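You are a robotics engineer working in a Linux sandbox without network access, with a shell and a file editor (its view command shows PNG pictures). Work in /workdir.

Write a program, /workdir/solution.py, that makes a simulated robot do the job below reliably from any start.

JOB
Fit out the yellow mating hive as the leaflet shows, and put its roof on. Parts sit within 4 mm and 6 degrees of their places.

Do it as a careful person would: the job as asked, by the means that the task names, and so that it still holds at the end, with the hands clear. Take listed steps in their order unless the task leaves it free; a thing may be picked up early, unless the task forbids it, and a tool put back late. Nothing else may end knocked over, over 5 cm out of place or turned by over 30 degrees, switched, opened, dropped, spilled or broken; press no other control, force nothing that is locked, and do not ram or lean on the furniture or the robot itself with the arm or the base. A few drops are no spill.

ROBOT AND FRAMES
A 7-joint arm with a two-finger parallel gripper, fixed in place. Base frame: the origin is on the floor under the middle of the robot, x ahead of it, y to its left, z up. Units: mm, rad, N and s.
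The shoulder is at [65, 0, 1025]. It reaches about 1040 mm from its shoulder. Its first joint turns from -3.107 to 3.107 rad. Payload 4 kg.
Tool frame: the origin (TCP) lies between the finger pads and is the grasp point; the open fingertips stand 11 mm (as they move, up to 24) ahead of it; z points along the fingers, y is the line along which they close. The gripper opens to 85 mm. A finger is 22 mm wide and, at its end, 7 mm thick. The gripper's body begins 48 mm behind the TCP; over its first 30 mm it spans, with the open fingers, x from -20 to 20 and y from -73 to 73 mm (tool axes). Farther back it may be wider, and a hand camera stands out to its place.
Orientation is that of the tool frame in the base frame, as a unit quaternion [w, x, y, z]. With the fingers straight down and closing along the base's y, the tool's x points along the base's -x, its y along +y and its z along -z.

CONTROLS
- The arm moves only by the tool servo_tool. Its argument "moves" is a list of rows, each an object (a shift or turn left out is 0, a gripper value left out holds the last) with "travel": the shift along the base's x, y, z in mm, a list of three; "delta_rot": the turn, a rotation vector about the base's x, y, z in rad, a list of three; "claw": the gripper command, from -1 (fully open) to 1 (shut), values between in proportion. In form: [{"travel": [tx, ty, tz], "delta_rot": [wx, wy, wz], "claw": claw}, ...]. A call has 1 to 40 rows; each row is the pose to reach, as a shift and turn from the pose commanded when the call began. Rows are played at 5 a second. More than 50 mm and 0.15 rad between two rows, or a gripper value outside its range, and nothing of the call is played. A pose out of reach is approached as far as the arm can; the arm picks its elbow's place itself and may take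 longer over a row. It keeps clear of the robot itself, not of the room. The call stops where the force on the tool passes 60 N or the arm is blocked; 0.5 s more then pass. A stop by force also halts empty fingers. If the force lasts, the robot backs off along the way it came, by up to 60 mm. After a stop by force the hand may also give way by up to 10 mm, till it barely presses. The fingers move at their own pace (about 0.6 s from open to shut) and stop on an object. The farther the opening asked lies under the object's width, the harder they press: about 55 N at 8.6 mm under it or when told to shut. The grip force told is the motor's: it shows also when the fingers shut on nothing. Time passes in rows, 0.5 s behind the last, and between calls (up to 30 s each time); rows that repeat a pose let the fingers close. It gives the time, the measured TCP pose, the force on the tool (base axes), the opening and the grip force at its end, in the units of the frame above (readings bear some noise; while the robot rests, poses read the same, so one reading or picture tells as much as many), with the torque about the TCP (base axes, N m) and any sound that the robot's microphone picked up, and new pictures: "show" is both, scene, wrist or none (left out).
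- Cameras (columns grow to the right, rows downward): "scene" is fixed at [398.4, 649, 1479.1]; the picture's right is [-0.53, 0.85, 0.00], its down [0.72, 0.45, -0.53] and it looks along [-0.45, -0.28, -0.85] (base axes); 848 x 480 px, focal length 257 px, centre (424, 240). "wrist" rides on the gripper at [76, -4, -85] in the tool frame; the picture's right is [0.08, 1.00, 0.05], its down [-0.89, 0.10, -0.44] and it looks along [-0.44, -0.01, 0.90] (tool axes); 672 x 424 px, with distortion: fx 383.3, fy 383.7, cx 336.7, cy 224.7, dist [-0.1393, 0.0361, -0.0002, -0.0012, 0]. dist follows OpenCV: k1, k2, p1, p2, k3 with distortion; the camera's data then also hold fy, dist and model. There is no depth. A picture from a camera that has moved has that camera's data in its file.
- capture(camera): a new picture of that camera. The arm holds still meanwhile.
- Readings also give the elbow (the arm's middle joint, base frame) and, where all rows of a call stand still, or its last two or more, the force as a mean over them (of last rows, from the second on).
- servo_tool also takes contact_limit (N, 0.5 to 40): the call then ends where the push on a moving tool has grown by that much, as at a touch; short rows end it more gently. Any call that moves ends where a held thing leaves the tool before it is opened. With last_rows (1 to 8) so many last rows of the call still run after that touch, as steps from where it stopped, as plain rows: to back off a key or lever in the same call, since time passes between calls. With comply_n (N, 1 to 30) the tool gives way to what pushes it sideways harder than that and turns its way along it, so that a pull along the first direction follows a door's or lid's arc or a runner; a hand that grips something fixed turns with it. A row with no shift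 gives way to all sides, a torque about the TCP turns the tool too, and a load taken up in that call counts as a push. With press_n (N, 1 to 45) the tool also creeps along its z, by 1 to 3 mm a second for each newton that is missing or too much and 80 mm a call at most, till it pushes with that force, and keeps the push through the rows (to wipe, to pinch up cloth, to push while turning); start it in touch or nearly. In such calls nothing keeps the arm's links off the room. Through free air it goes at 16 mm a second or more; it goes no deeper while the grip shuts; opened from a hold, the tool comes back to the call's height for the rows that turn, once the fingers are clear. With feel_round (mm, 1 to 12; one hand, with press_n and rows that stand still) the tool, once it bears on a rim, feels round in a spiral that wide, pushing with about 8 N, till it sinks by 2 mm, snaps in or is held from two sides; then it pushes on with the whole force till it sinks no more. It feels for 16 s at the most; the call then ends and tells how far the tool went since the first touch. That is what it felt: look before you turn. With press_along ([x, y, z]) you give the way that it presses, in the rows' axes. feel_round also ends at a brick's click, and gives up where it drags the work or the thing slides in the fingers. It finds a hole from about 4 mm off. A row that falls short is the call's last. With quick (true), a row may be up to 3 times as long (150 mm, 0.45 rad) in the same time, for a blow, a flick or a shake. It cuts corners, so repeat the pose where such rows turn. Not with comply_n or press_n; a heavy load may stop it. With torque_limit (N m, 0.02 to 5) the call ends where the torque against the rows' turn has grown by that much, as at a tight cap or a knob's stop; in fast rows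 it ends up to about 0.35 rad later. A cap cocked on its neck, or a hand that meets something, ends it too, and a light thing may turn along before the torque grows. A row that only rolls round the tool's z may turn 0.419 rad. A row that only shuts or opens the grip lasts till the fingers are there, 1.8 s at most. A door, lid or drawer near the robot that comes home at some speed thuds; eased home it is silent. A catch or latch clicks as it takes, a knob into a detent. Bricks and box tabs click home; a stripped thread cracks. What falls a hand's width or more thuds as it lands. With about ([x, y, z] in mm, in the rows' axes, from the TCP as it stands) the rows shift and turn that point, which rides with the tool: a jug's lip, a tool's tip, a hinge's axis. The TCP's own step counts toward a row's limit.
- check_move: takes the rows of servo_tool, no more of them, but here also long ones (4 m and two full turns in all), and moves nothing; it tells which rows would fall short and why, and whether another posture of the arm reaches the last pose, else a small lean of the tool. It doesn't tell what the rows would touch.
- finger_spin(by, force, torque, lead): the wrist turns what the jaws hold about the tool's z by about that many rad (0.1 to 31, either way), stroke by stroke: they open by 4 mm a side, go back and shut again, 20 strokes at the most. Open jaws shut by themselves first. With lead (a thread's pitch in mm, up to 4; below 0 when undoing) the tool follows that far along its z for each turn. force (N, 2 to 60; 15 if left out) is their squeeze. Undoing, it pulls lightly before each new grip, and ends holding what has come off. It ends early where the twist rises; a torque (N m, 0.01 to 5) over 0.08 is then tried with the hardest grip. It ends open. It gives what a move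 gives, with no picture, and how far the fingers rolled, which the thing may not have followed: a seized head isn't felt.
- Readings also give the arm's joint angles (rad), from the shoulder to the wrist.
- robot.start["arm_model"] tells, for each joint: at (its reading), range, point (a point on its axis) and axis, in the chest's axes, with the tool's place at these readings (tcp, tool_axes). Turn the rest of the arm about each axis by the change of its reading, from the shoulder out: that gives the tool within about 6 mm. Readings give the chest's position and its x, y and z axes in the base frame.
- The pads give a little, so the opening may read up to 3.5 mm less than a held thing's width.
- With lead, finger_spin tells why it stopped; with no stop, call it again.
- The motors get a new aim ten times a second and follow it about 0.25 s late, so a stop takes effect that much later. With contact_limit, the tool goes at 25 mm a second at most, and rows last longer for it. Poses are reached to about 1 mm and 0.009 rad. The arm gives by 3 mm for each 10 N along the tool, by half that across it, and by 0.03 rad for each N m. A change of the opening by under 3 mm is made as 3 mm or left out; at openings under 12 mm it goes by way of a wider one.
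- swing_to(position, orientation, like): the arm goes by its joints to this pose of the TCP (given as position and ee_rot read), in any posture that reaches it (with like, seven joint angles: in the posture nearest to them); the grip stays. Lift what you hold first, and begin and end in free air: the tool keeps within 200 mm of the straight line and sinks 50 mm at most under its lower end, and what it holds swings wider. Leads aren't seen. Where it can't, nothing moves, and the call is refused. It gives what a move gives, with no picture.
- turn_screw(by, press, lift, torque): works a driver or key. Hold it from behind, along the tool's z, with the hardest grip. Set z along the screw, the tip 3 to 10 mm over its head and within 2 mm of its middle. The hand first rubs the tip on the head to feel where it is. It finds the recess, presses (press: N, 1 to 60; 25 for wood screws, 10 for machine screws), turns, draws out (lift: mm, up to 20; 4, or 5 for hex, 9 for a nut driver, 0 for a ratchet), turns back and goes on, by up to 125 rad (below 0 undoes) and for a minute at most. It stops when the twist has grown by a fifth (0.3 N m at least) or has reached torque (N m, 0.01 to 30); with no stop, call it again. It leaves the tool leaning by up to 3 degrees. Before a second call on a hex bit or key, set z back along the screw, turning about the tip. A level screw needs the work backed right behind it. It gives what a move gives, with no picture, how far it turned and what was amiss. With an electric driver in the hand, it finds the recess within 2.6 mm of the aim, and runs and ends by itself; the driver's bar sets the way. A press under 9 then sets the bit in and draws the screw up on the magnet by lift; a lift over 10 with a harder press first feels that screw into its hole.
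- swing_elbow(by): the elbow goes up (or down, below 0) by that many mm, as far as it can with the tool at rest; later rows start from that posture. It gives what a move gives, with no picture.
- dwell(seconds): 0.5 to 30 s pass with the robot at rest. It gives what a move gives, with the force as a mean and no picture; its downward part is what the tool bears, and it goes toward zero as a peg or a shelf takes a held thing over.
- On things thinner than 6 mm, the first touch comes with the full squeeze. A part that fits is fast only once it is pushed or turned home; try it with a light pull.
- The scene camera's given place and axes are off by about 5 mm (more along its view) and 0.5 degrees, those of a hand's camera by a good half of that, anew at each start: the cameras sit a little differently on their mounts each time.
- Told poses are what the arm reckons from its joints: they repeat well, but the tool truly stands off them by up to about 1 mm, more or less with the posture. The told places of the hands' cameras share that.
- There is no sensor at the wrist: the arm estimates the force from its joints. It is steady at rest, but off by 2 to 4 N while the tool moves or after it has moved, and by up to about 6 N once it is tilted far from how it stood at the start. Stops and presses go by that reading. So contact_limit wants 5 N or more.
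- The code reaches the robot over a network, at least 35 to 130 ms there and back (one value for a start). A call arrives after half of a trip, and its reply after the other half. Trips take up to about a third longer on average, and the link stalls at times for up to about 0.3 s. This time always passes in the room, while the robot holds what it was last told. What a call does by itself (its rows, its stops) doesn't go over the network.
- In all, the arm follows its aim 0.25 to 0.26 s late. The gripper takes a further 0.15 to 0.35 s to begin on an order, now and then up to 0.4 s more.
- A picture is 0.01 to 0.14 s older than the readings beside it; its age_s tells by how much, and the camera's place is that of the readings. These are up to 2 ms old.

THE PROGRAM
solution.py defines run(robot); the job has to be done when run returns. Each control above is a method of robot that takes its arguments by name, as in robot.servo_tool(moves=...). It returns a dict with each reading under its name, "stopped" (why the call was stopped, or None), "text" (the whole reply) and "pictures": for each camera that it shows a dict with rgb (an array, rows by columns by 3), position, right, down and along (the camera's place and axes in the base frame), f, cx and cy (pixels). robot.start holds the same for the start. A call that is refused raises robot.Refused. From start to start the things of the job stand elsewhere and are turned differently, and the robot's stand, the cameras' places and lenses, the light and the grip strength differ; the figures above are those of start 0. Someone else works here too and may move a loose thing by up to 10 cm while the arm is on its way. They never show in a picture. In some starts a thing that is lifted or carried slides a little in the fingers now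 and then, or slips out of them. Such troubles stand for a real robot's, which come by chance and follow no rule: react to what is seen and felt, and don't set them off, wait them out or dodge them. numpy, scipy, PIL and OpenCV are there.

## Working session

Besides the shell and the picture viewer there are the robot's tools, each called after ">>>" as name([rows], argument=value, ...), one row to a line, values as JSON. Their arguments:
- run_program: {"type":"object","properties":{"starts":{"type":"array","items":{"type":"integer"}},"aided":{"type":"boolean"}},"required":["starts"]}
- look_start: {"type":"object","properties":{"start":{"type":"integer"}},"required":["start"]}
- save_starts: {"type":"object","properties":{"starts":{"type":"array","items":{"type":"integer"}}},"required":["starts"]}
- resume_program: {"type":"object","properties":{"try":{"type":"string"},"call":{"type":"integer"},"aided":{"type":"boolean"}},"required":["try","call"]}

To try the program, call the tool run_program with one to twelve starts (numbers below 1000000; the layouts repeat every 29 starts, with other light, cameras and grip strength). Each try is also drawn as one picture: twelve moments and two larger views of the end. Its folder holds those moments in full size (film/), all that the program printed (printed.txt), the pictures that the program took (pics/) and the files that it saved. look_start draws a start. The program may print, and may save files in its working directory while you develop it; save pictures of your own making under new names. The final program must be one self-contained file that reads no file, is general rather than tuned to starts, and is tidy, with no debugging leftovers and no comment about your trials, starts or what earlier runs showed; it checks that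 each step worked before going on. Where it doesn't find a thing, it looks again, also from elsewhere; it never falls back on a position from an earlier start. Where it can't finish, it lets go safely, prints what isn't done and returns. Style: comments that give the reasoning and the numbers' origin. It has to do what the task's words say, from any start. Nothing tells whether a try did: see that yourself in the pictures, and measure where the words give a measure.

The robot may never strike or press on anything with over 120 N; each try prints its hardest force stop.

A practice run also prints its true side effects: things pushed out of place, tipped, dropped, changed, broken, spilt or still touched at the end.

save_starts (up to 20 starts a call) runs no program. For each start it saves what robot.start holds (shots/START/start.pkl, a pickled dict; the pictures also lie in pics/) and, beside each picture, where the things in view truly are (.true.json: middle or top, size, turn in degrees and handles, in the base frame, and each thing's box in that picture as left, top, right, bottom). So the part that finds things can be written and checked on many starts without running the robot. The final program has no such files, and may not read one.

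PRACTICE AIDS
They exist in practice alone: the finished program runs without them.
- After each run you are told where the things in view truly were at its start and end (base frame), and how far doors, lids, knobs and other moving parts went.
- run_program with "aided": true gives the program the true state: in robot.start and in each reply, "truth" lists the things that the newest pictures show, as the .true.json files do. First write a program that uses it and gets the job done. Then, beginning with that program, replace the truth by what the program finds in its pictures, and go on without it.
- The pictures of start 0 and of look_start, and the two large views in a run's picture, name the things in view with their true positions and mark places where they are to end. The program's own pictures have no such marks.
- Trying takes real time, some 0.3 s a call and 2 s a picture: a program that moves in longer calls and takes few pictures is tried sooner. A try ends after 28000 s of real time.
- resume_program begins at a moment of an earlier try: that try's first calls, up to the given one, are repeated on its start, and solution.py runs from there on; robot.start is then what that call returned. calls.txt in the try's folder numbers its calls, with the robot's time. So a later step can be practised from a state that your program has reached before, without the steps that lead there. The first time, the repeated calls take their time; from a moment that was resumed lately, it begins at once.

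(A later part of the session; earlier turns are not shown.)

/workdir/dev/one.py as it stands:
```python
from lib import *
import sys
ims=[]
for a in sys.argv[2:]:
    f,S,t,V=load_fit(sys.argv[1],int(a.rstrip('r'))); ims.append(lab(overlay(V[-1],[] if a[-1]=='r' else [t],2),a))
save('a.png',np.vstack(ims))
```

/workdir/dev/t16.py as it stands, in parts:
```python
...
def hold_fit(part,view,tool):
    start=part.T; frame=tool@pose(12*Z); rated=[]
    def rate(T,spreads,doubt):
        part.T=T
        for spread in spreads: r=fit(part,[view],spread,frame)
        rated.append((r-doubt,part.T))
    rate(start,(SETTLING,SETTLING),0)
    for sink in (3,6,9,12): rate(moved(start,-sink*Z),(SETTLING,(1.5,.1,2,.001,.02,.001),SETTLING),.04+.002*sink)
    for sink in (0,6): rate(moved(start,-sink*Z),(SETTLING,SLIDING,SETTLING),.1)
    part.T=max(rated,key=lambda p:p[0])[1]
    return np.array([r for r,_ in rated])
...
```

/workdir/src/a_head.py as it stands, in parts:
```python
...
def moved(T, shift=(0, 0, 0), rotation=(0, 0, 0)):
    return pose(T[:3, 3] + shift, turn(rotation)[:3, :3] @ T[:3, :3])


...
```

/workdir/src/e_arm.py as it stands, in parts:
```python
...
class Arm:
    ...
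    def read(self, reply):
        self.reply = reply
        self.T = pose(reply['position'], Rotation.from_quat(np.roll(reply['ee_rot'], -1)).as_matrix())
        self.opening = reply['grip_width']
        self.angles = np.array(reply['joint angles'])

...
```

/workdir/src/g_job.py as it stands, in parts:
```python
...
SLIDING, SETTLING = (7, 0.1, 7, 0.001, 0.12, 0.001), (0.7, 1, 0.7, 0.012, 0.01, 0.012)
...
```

```bash
cd /workdir; sed -n 1,140p runs/016_start1/log.txt | cut -c1-200
```

```text
   #1 t3 swing [  396.   324.  1095.] e [-0.7  0.1  0.2] [-0.1 -2.7 -1.8] F [-0.1, 0.8, -1.5] w 85.1
   #2 t7 swing [  250.   437.  1137.] e [-0.1  0.1  0.4] [-4.8 -0.1 -1.9] F [0.0, 1.6, -1.1] w 85.1
   #3 t10 swing [   62.   488.  1158.] e [ 0.2  0.  -0.7] [-4.5 -3.5 -0.2] F [-0.3, 1.9, -2.5] w 85.1
   #5 t14 swing [  238.   375.  1157.] e [-0.1 -0.1  0.1] [-3.4 -4.5  4.5] F [0.0, 0.7, -2.3] w 85.1
   #7 t17 swing [  402.   237.  1157.] e [ 0.4 -0.2 -0.1] [ 2.6 -0.3  4. ] F [1.2, 0.4, -3.1] w 85.1
   #9 t19 swing [  474.    36.  1157.] e [ 0.1 -0.2 -0.3] [-0.4  7.2  3.3] F [1.2, -0.8, -2.0] w 85.1
   #11 t21 swing [ 436. -178. 1157.] e [ 0.1 -0.1 -0.1] [ 6.6  1.6  0.2] F [0.4, -1.0, -0.4] w 85.1
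  find crown board True 0.83 [601.9 -75.1 732.3]
  find hive True 0.68 [ 515.4  262.1  784.4]
  find frame True 0.77 [ 316.8  396.4  800.1] 0.77 [ 289.7  444.6  800.1] 0.58 [ 344.1  348.1  800. ]
  find stand True 0.78 [ 316.4  396.3  787.2]
  find feeder True 0.75 [ 836.8 -247.9  780.9]
  find excluder True 0.34 [ 363.8  575.8  789.3]
  find block True 0.72 [ 321.3  574.6  749.1]
  find slide True 0.80 [ 181.2  484.1  739. ]
   #13 t45 swing [  542.    18.  1065.] e [-0.2  0.2 -0.3] [ 1.1 -3.3  4.1] F [0.8, -1.0, -1.2] w 85.1
   #14 t48 swing [ 509.  259.  944.] e [-0.4  0.4 -0.1] [-1.  -1.7 -1.6] F [0.2, -0.4, -0.4] w 85.1
   #16 t51 swing [ 509.  258.  944.] e [-0.1  0.1  0. ] [-1.2  2.9 -3. ] F [-0.1, 0.4, 0.3] w 85.1
   #17 t54 swing [ 509.  258.  944.] e [ 0.2  0.1  0.2] [-3.9 -1.  -0.1] F [0.1, -0.3, -1.4] w 85.1
   #19 t58 swing [ 510.  257.  943.] e [ 0.1 -0.4 -0.6] [ 1.8 -2.9 -2.1] F [-0.2, -0.3, 0.2] w 85.1
   #20 t61 swing [ 509.  259.  944.] e [-0.1  0.3  0.2] [ 0.8 -2.7 -2.7] F [0.3, -0.9, -0.3] w 85.1
MEASURED table 737.2 size 0.9997 (223.9) mount [-0.2 2.2 -3.7 | -0.2 -0.2 0.4] 
   roof [ 779.2   33.2  763.5] 20 ERR -0.8,-0.8,-0.5/0.4 tilt 0 
   crown board [588.7 -74.3 746.6] 121 ERR -0.3,-0.3,-0.4/0.4 tilt 0 
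   hive [ 509.4  257.4  795.2] 123 ERR -0.6,0.4,-0.8/0.3 tilt 0 
   frame [ 316.8  396.4  802.5] 119 ERR -1.2,1.4,-1.5/0.2 tilt 0 
   frame [ 289.7  444.6  802.5] 119 ERR -1.3,1.6,-1.5/0.1 tilt 0 
   frame [ 344.1  348.1  802.4] 120 ERR -0.9,1.1,-1.6/0.7 tilt 0 
   stand [ 316.7  394.9  789.2] 119 ERR -1.3,-0.1,-0.8/0.1 tilt 0 
   feeder [ 834.7 -249.8  783.1] 155 ERR -0.3,-0.8,-0.9/0.0 tilt 0 
   excluder [ 363.8  575.8  791.7] 92 ERR -1.2,1.8,-0.3/-0.3 tilt 1 
   block [ 321.9  573.   751.2] -88 ERR -1.1,0.0,-0.8/-0.0 tilt 0 
   slide [ 181.3  483.9  741.6] -157 ERR -1.7,0.9,0.6/0.4 tilt 76 
   leaflet [ 754.1  458.8  882.2] -60 ERR 1.1,13.8,3.2/2.0 tilt 0
INSTALL excluder cpu 23
   #22 t66 swing [ 365.  587.  929.] e [-0.2  0.5  0.2] [ 0.6 -1.5  0.5] F [-0.3, 0.1, 0.1] w 85.1
  fit0 excluder [23] 0.73 [-2.2 -1.2 0.1 | -0.0 -0.9 0.3] ERR -0.0,-0.3,-0.2/-0.0 tilt 1
  choose 229 [  0.   0.  95.] lean 0 w 3 hive
TAKE excluder cpu 24
   #24 t68 grip [ 365.  587.  929.] e [ 0.   0.3  0.4] [ 2.  -0.   0.4] F [-0.3, 0.1, 0.2] w 27.8
   #25 t71 swing [ 369.  583.  911.] e [-0.1 -0.3  0.2] [-2.2 -3.3  1.1] F [0.1, 0.4, -0.5] w 27.8
   #26 t74 swing [ 364.  571.  893.] e [-0.6 -0.1 -0.1] [-4.2 -3.1 -2.8] F [0.2, -0.6, -0.3] w 27.8
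   #27 t75 line [ 365.  571.  883.] e [-0.2  0.3  0.1] [-4.2 -3.1 -0.8] F [0.8, 0.5, -0.5] w 27.8
  fit1 excluder [23, 28] 0.70 [-0.4 0.2 0.4 | -0.0 0.8 0.0] ERR -0.2,-0.8,0.2/-0.0 tilt 1
   #29 t76 line [ 365.  572.  870.] e [ 0.3 -0.3  0.3] [ 2.5  3.3 -0.8] F [0.7, -0.4, -0.7] w 27.8
   #30 t79 line [ 364.  573.  838.] e [-0.6  0.1 -0.3] [ 2.5  3.3 -0.8] F [-0.6, 0.2, -0.7] w 27.8
   #31 t80 grip [ 364.  573.  839.] e [-0.6  0.1 -0.1] [ 2.5  3.3 -0.8] F [-0.6, 0.4, -0.3] w 3.0
   #32 t82 line [ 364.  573.  884.] e [-0.4  0.1 -0.1] [ 2.5  3.3 -0.8] F [-0.5, -0.2, -0.1] w 3.0
PUT cpu 24
   #33 t86 line [ 364.  572.  964.] e [-0.7 -0.3  0.6] [ 2.5  3.3 -0.8] F [0.0, -0.2, -0.5] w 3.0
   #34 t90 swing [ 481.  272.  973.] e [-0.1 -0.6  0.1] [ 0.9 -1.6  2.1] F [-0.1, 0.7, -1.0] w 3.0
  fit2 excluder [35] 0.31 [-0.0 -0.0 -0.0 | -0.0 0.0 0.0] ERR 1.3,0.6,-0.2/0.5 tilt 0
  hold [-0.4 0.2 -0.1 | 0.0 -0.9 0.1] total [-1.0 0.1 -0.0 | 0.2 -1.1 0.2]
  fit3 hive [35] 0.75 [-0.1 0.2 -0.4 | -0.1 -0.0 0.0] ERR -0.8,0.2,-1.2/0.3 tilt 0
   #36 t92 line [ 480.  271.  955.] e [ 0.  -0.7 -0.7] [ 0.7 -3.   3.5] F [-0.2, -0.1, -0.4] w 3.0
  fit4 excluder [37] 0.26 [-0.0 -0.0 0.0 | -0.0 0.0 0.0] ERR 1.6,0.7,-0.0/0.4 tilt 1
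  hold [-0.1 -0.0 -0.0 | 0.0 -0.4 -0.0] total [-1.1 0.1 -0.1 | 0.2 -1.5 0.1]
  fit5 hive [37] 0.75 [-0.0 0.2 -0.2 | -0.1 -0.0 -0.0] ERR -0.8,0.2,-1.0/0.3 tilt 0
   #38 t93 line [ 481.  272.  952.] e [ 0.2  0.   0.3] [ 3.2  2.4  2.8] F [-0.4, 0.5, -0.9] w 3.0
   #39 t95 line [ 480.  272.  941.] e [-0.2  0.3 46.7] [ 0.7  3.7  2.8] F [-0.1, 0.2, 1.9] w 3.0 stopped in row 9: TOUCH
   #40 t96 line [ 480.  271.  948.] e [-0.3 -0.3  0.1] [ 3.2  2.4  2.8] F [0.1, -0.4, -0.5] w 3.0
  fit6 excluder [41] 0.25 [-0.0 -0.0 0.0 | -0.0 0.0 -0.0] ERR 2.0,1.4,0.4/0.3 tilt 1
  hold [-0.2 0.0 0.2 | -0.0 -0.1 -0.1] total [-1.2 0.1 0.1 | 0.2 -1.6 0.0]
  fit7 hive [41] 0.74 [0.3 -0.0 -0.3 | -0.1 -0.0 0.0] ERR -0.9,0.5,-1.0/0.3 tilt 0
   #42 t97 line [ 480.  271.  945.] e [-0.  -0.4  0.3] [ 2.1  2.2 -0.3] F [-0.2, 0.3, -0.1] w 3.0
   #43 t99 line [ 481.  272.  941.] e [  0.5   0.   51.6] [ 2.1  2.2  1.6] F [0.0, -0.4, 0.8] w 3.0 stopped in row 6: TOUCH
   #44 t100 line [ 480.  271.  948.] e [ 0.2 -0.5 -0.2] [ 4.6  0.9 -0.3] F [-0.1, 0.5, -0.5] w 3.0
  fit8 excluder [45] 0.25 [-0.0 0.0 0.0 | -0.0 0.0 -0.0] ERR 1.4,1.5,0.3/0.3 tilt 2
  hold [-0.1 -0.0 0.1 | -0.0 -0.1 -0.0] total [-1.4 0.1 0.2 | 0.1 -1.7 0.0]
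  fit9 hive [45] 0.71 [0.0 0.1 -0.3 | -0.1 -0.0 -0.0] ERR -0.8,0.5,-1.1/0.3 tilt 0
   #46 t101 line [ 479.  271.  945.] e [-0.1 -0.1  0. ] [ 5.1  1.9 -0.3] F [0.1, 0.5, -1.3] w 3.0
   #47 t103 line [ 479.  271.  941.] e [  0.2   0.1  51.5] [ 2.1  5.2 -0.2] F [0.1, -1.1, -0.1] w 3.0 stopped in row 5: TOUCH
   #48 t104 line [ 479.  271.  948.] e [ 0.1  0.3 -0.1] [ 2.7  3.3 -0.2] F [-0.5, 0.0, -0.6] w 3.0
  fit10 excluder [49] 0.26 [-0.0 0.0 0.0 | -0.0 0.0 -0.0] ERR 2.0,1.0,0.2/0.4 tilt 2
  hold [-0.0 -0.0 -0.1 | 0.0 -0.1 0.0] total [-1.4 0.1 0.2 | 0.2 -1.8 0.1]
  fit11 hive [49] 0.74 [-0.1 -0.0 -0.3 | -0.1 -0.0 -0.0] ERR -0.7,0.5,-1.1/0.3 tilt 0
   #50 t106 line [ 482.  272.  944.] e [-0.  -0.1 -0.2] [ 3.2  1.9  0.2] F [0.1, 0.5, -1.2] w 3.0
   #51 t107 line [ 481.  272.  940.] e [-0.3 -0.1 51.1] [-2.4  6.5  0.2] F [-0.4, 0.5, -0.2] w 3.0 stopped in row 6: TOUCH
   #52 t108 line [ 481.  272.  948.] e [-0.3 -0.3  0.2] [-2.4  6.5  0.2] F [1.0, -0.4, -0.1] w 3.0
  fit12 excluder [53] 0.24 [-0.0 0.0 0.0 | -0.0 0.0 -0.0] ERR 2.3,0.9,0.3/0.3 tilt 2
  hold [-0.1 -0.0 0.1 | -0.0 -0.0 -0.0] total [-1.5 0.1 0.3 | 0.1 -1.8 0.0]
  fit13 hive [53] 0.74 [-0.4 0.2 -0.4 | -0.1 -0.0 0.0] ERR -0.5,0.1,-1.2/0.3 tilt 0
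   #54 t110 line [ 479.  272.  943.] e [-0.4 -0.1 -1. ] [-2.1  6.1 -0.7] F [0.6, 0.2, -0.3] w 3.0
   #55 t111 line [ 480.  272.  940.] e [-0.  -0.2 51.4] [-2.1  6.1 -0.7] F [-0.4, 0.8, 0.5] w 3.0 stopped in row 5: TOUCH
   #56 t112 line [ 480.  272.  947.] e [ 0.2 -0.3  0.1] [ 3.3 -4.8 -0.7] F [0.5, 0.4, -0.6] w 3.0
  fit14 excluder [57] 0.25 [0.0 0.0 0.0 | 0.0 0.0 -0.0] ERR 2.0,0.7,0.2/0.3 tilt 2
  hold [0.0 0.1 -0.0 | 0.0 0.1 -0.0] total [-1.4 0.1 0.3 | 0.2 -1.7 0.0]
  fit15 hive [57] 0.74 [0.3 0.3 -0.3 | -0.1 -0.0 -0.0] ERR -0.8,0.2,-1.1/0.3 tilt 0
   #58 t113 line [ 480.  270.  945.] e [-0.3 -0.1  0.3] [ 2.3 -4.  -0.6] F [-0.3, 0.0, -0.1] w 3.0
   #59 t115 line [ 481.  271.  940.] e [  0.2   0.5  51.5] [-1.8  3.1  1.3] F [0.5, -0.1, -1.1] w 3.0 stopped in row 5: TOUCH
   #60 t116 line [ 481.  271.  948.] e [ 0.1  0.3  0.3] [-1.3  1.2  1.3] F [-0.3, 0.3, -1.1] w 3.0
  fit16 excluder [61] 0.25 [-0.0 -0.0 0.0 | 0.0 0.1 0.0] ERR 1.8,1.3,-0.4/0.4 tilt 2
  hold [0.1 -0.0 -0.0 | 0.0 0.1 0.1] total [-1.4 0.1 0.2 | 0.2 -1.7 0.1]
  fit17 hive [61] 0.76 [-0.2 -0.1 -0.5 | -0.1 -0.0 0.0] ERR -0.6,0.2,-1.2/0.3 tilt 0
   #62 t117 line [ 478.  272.  944.] e [-0.4  0.1 -0.2] [-2.1  1.8 -0.2] F [1.0, 0.5, -0.1] w 3.0
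   #63 t119 line [ 479.  272.  940.] e [  0.1   0.2  51.4] [-2.1  1.8 -0.2] F [-0.1, 0.1, 0.8] w 3.0 stopped in row 5: TOUCH
   #64 t120 line [ 478.  272.  947.] e [-0.2  0.3 -0.2] [-2.1  1.8  1.7] F [-0.2, -1.1, -1.0] w 3.0
  fit18 excluder [65] 0.25 [-0.0 0.0 0.0 | -0.0 0.0 0.0] ERR 2.7,1.1,0.3/0.3 tilt 2
  hold [0.2 -0.0 0.4 | -0.0 -0.3 -0.0] total [-1.2 0.1 0.6 | 0.2 -2.0 0.0]
  fit19 hive [65] 0.74 [-0.1 0.1 -0.3 | -0.1 -0.0 -0.0] ERR -0.5,0.2,-1.1/0.3 tilt 0
   #66 t122 line [ 482.  271.  944.] e [ 0.1 -0.1 -0.3] [ 1.  -2.4  1.9] F [0.0, 0.4, 0.1] w 3.0
   #67 t123 line [ 482.  271.  940.] e [-0.  -0.1 51.5] [ 0.3 -0.5 -0. ] F [-0.2, -0.1, 1.4] w 3.0 stopped in row 5: TOUCH
   #68 t124 line [ 482.  271.  947.] e [-0.1 -0.1  0.1] [ 0.9 -2.4 -0. ] F [0.6, -0.4, -1.0] w 3.0
  fit20 excluder [69] 0.25 [-0.0 0.0 0.0 | 0.0 0.0 0.0] ERR 2.7,1.2,0.9/0.4 tilt 2
  hold [-0.0 -0.0 0.3 | 0.0 -0.0 0.0] total [-1.3 0.1 0.9 | 0.2 -2.0 0.1]
  fit21 hive [69] 0.75 [0.1 -0.1 -0.4 | -0.1 -0.0 0.0] ERR -0.4,0.4,-1.1/0.3 tilt 0
   #70 t126 line [ 480.  273.  944.] e [-0.8 -0.1 -0.4] [ 0.6 -0.9  1.8] F [-0.5, 0.1, -0.9] w 3.0
   #71 t127 line [ 481.  273.  940.] e [-0.5 -0.1 51.8] [ 0.6 -0.9  1.8] F [1.1, 1.2, 1.7] w 3.0 stopped in row 5: TOUCH
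   #72 t128 line [ 481.  273.  947.] e [-0.5 -0.   0. ] [ 1.2 -2.8  1.8] F [-0.1, -0.3, -0.1] w 3.0
  fit22 excluder [73] 0.22 [-0.0 -0.0 0.0 | 0.0 0.0 0.0] ERR 2.3,1.0,0.4/0.4 tilt 2
  hold [-0.0 -0.0 -0.2 | -0.0 0.0 0.0] total [-1.3 0.0 0.7 | 0.2 -2.0 0.1]
  fit23 hive [73] 0.74 [-0.1 0.2 -0.3 | -0.1 -0.0 -0.0] ERR -0.5,0.3,-1.1/0.3 tilt 0
   #74 t130 line [ 479.  270.  945.] e [-0.5 -0.4  0.3] [ 1.5 -2.6  2.3] F [-0.1, 1.0, -1.2] w 3.0
   #75 t131 line [ 480.  270.  940.] e [ 0.1 -0.1 51.6] [ 0.9 -0.7  0.4] F [-0.3, 0.1, 1.1] w 3.0 stopped in row 5: TOUCH
   #76 t133 line [ 480.  270.  947.] e [-0.3 -0.2  0. ] [ 1.5 -2.6  0.4] F [-0.5, -1.3, -0.7] w 3.0
  fit24 excluder [77] 0.23 [-0.0 0.0 0.0 | 0.0 0.0 0.0] ERR 1.9,1.6,0.6/0.4 tilt 2
  hold [0.0 -0.0 0.2 | 0.0 0.1 -0.0] total [-1.3 0.0 0.9 | 0.2 -1.9 0.1]
  fit25 hive [77] 0.75 [0.1 -0.0 -0.6 | -0.1 -0.0 -0.0] ERR -0.4,0.4,-1.3/0.3 tilt 0
   #78 t134 line [ 478.  270.  944.] e [-0.   0.3  0.2] [-0.8  1.3  2.1] F [0.4, -1.0, 0.1] w 3.0
   #79 t135 line [ 478.  270.  940.] e [  0.2   0.2  51.9] [-0.3 -0.6  0.2] F [0.3, 0.3, 0.6] w 3.0 stopped in row 5: TOUCH
   #80 t136 line [ 478.  270.  948.] e [-0.1 -0.   0.3] [-0.3 -0.6  0.2] F [0.4, -0.6, -0.3] w 3.0
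  fit26 excluder [81] 0.23 [-0.0 0.0 0.0 | 0.0 0.0 -0.0] ERR 2.2,0.8,0.8/0.3 tilt 2
  hold [-0.2 0.0 0.0 | -0.1 0.2 -0.0] total [-1.5 0.1 1.0 | 0.1 -1.7 0.0]
  fit27 hive [81] 0.71 [-0.1 0.2 -0.4 | -0.1 -0.0 0.0] ERR -0.4,0.3,-1.2/0.3 tilt 0
   #82 t138 line [ 483.  273.  944.] e [ 0.2 -0.2 -0.3] [-1.   2.3 -0.7] F [-0.1, -0.6, -0.6] w 3.0
   #83 t144 line [ 483.  273.  889.] e [ 0.1  0.3  0.2] [-1.   2.3 -0.7] F [-0.3, 0.0, -0.5] w 3.0
   #84 t150 line [ 483.  273.  844.] e [-0.1  0.1  9.6] [ 2.1 -1.   1.2] F [-0.5, 0.6, 1.5] w 3.0 stopped in row 25: TOUCH
RELEASE cpu 25
   #85 t151 grip [ 483.  273.  844.] e [-0.1  0.1  0. ] [ 1.5  0.9  1.2] F [-0.4, 0.6, 0.4] w 12.9
   #86 t153 line [ 484.  274.  890.] e [-0.4 -0.2  0.5] [ 2.  -1.  -0.7] F [-0.2, 0.0, 1.1] w 12.9
   #87 t155 grip [ 483.  274.  889.] e [-0.7  0.1 -0.2] [ 1.5  0.9 -0.7] F [-0.4, -0.2, 0.4] w 85.1
   #88 t157 swing [ 483.  242.  926.] e [ 0.4 -0.1  0.2] [ 3.4  2.1 -1.3] F [0.1, 0.6, -1.9] w 85.1
  fit28 hive [89] 0.75 [0.4 -0.2 -0.2 | 0.0 0.0 -0.1] ERR -0.4,-0.3,-1.0/0.3 tilt 0
  fit29 excluder [89] 0.48 [0.4 -0.5 0.3 | 0.0 0.4 -0.1] ERR -0.2,0.0,-0.4/0.2 tilt 0
INSTALL feeder cpu 25
   #90 t160 swing [ 784. -224.  900.] e [ 0.6  1.   0.3] [-1.1 -2.8  4.3] F [0.6, -0.2, -0.9] w 85.1
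  fit30 feeder [91] 0.62 [0.4 -0.3 0.3 | -0.0 0.0 -0.2] ERR -0.5,-0.3,-0.6/-0.1 tilt 0
  choose 159 [  5.1   0.   96. ] lean 21 w 12 hive
TAKE feeder cpu 25
   #92 t163 grip [ 784. -225.  900.] e [ 0.4 -0.5 -0.6] [-1.  -0.7 -2.3] F [0.0, -0.3, -1.0] w 35.9
```

```bash
cd /workdir/dev; export OMP_NUM_THREADS=1; python - <<'E'
s=open('t16.py').read()
a=s.index('    rate(start,(SETTLING,SETTLING),0)'); b=s.index('    part.T=max(rated')
s=s[:a]+"""    NEAR=(1.8,.1,1.8,.001,.01,.001); SET=(0.3,1,0.3,0.012,0.003,0.012)
    for sink in (0,3,6,9,12): rate(moved(start,-sink*Z),(SET,NEAR,SET),.03*np.sqrt(sink))
    for sink in (0,6): rate(moved(start,-sink*Z),(SET,SLIDING,SET),.25)
"""+s[b:]
open('t16.py','w').write(s)
E
(python t16.py 16_1 16_2 16_3 > o1 &  python t16.py 16_4 16_5 > o2; wait); cat o1 o2
```

```text
16_1 2 excluder 0,-0,-0/0 [0.71 0.62 0.6  0.24 0.14 0.46 0.46] 0,-0,-0/0 [0.0 -0.2 0.0 | -0.0 -0.1 -0.1] 0,-0,5/0 0 1,0,5/0 [0.5 -0.1 -4.9 | 0.0 0.0 -0.1] 0.2s
16_1 32 feeder -1,0,-1/0 [0.68 0.49 0.36 0.37 0.27 0.49 0.49] -0,0,-0/0 [-0.1 0.3 -0.2 | -0.0 0.2 0.0] -1,0,4/0 2 -1,0,-1/0 [-0.3 0.2 0.4 | 0.1 0.2 0.1] 0.3s
16_1 40 frame 1,-3,-1/0 [0.63 0.57 0.4  0.1  0.04 0.39 0.27] 1,-3,-1/0 [0.4 -0.2 0.0 | -0.0 0.0 -0.1] 1,-3,4/0 1 1,-3,1/0 [0.6 -0.0 -1.9 | 0.0 0.0 -0.0] 0.1s
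16_1 48 frame -0,-0,-0/-0 [0.71 0.51 0.45 0.33 0.02 0.41 0.25] 0,0,-0/-0 [0.6 -0.1 -0.1 | -0.0 0.1 -0.1] -0,-0,5/-0 1 0,0,2/-0 [0.8 0.0 -1.8 | 0.0 0.1 0.0] 0.1s
16_1 56 frame -1,-1,-1/0 [0.68 0.47 0.37 0.08 0.01 0.39 0.33] -0,-0,-0/0 [0.6 -0.1 -0.2 | -0.0 0.1 -0.1] -1,-1,4/0 1 -0,-0,1/0 [0.7 -0.0 -1.9 | -0.0 0.0 0.0] 0.1s
16_1 64 slide 0,-0,1/-0 [0.57 0.64 0.57 0.16 0.12 0.37 0.5 ] 1,0,-2/-0 [-1.9 -0.3 2.2 | 0.0 -0.0 -0.0] 0,-0,6/-0 3 1,0,-3/-0 [-2.5 -0.3 2.9 | 0.0 -0.0 -0.0] 0.1s
16_1 70 slide -1,-1,-3/0 [0.7  0.58 0.4  0.11 0.08 0.49 0.41] -1,-0,-3/0 [0.1 -0.5 -0.0 | 0.2 0.0 0.1] -1,-1,2/0 1 -0,-0,-2/0 [0.4 -0.4 -1.5 | 0.2 0.1 0.0] 0.1s
16_2 2 excluder -1,1,-1/-0 [0.68 0.57 0.13 0.11 0.09 0.43 0.44] 0,1,-1/-0 [0.7 -0.2 0.2 | 0.2 -0.0 0.1] -1,1,4/-0 0 -0,1,4/-0 [2.0 0.3 -4.6 | 0.4 -0.0 0.2] 0.2s
16_2 12 feeder 0,-0,-0/1 [0.65 0.41 0.3  0.23 0.08 0.42 0.42] 0,-0,-0/0 [-0.1 -0.1 0.1 | 0.2 0.3 0.2] 0,-0,5/1 2 0,-0,-1/0 [-0.3 -0.0 0.5 | 0.0 0.3 0.2] 0.3s
16_2 20 frame 1,1,0/0 [0.51 0.4  0.43 0.22 0.2  0.26 0.3 ] 1,1,0/0 [0.0 0.4 -0.0 | -0.0 0.0 0.2] 1,1,5/0 2 1,1,-1/0 [-0.1 0.3 1.0 | -0.0 -0.0 0.1] 0.1s
16_3 2 excluder 1,-0,6/0 [0.66 0.58 0.62 0.59 0.26 0.42 0.5 ] 1,-1,6/0 [0.5 0.2 0.1 | 0.1 0.1 0.1] 1,-0,11/0 1 1,-1,8/0 [0.7 0.2 -1.9 | -0.0 0.1 0.1] 0.2s
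16_3 10 feeder -1,1,5/-0 [0.44 0.46 0.63 0.22 0.22 0.5  0.5 ] -0,0,-1/-0 [-1.0 0.3 5.9 | -0.2 0.3 -0.0] -1,1,10/-0 4 -0,0,-1/-0 [-0.9 0.3 6.0 | -0.2 0.2 0.0] 0.3s
16_3 20 frame -1,0,-0/-0 [0.54 0.56 0.43 0.34 0.22 0.35 0.21] -1,-0,-3/-0 [0.3 0.2 3.0 | 0.0 0.0 0.0] -1,0,5/-0 3 -1,0,-4/-0 [0.2 0.3 3.8 | 0.0 0.0 -0.1] 0.1s
16_4 2 excluder 0,1,0/0 [0.73 0.68 0.66 0.62 0.6  0.48 0.48] 0,0,0/0 [-0.6 0.2 -0.2 | 0.1 -0.1 0.1] 0,1,5/0 0 0,1,5/0 [0.8 0.1 -5.0 | 0.0 -0.1 0.1] 0.2s
16_4 10 feeder 1,1,4/0 [0.44 0.5  0.34 0.25 0.29 0.19 0.27] 1,1,2/0 [-0.4 0.6 2.7 | -0.0 -0.1 0.2] 1,1,9/0 3 0,0,1/0 [-0.9 0.7 3.6 | -0.3 -0.0 0.1] 0.3s
16_4 18 frame 1,-1,0/0 [ 0.56  0.48  0.36  0.15 -0.01  0.32  0.3 ] 1,-0,1/0 [-0.4 0.6 -0.3 | -0.1 -0.1 0.1] 1,-1,5/0 2 0,0,-0/0 [-0.6 0.8 0.8 | -0.1 -0.1 0.2] 0.2s
16_4 26 frame 2,-1,0/-1 [0.55 0.4  0.12 0.21 0.08 0.26 0.2 ] 1,-0,1/-1 [-0.5 0.5 -0.1 | -0.0 -0.0 0.1] 2,-1,5/-1 1 1,-1,3/-1 [-0.0 0.2 -2.2 | -0.1 -0.0 0.2] 0.2s
16_5 2 excluder -1,-1,-1/-0 [0.69 0.49 0.38 0.58 0.58 0.45 0.19] -1,-1,-1/-0 [-0.0 0.5 -0.0 | 0.2 0.0 0.2] -1,-1,4/-0 1 -1,-1,1/-0 [0.4 0.4 -2.0 | 0.2 0.0 0.2] 0.1s
16_5 10 feeder 0,0,-1/0 [ 0.57  0.5   0.36  0.01 -0.01  0.35  0.37] -0,0,-1/-0 [0.0 -0.0 -0.1 | 0.1 0.1 0.2] 0,0,4/0 2 0,0,-1/-0 [-0.0 -0.0 0.2 | 0.1 0.1 0.1] 0.3s
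16_5 18 frame -2,-1,-2/-0 [0.63 0.53 0.38 0.16 0.11 0.44 0.3 ] -2,-2,-2/-1 [0.7 0.2 0.0 | -0.0 0.0 0.1] -2,-1,3/-0 1 -2,-2,-0/-1 [0.8 0.0 -1.9 | 0.0 0.0 0.1] 0.1s
16_5 26 frame 1,-1,0/-0 [0.71 0.6  0.57 0.4  0.17 0.48 0.4 ] 1,-1,0/-0 [-0.0 0.3 0.1 | -0.0 -0.0 0.1] 1,-1,5/-0 2 1,-1,-1/-0 [-0.1 0.4 0.9 | -0.0 0.0 -0.0] 0.1s
16_5 34 frame -1,-1,0/0 [ 0.67  0.54  0.47  0.45 -0.02  0.42  0.31] -1,-1,0/0 [0.1 -0.4 0.1 | 0.0 -0.0 0.0] -1,-1,5/0 0 -1,-1,5/0 [0.7 -0.1 -4.9 | -0.0 -0.0 0.0] 0.1s
```

```bash
cd /workdir/dev; export OMP_NUM_THREADS=1; python one.py 16_3 20r 20; cp ../v/a.png ../v/b.png;  python one.py 16_1 64r 64
```

```text
(no output)
```

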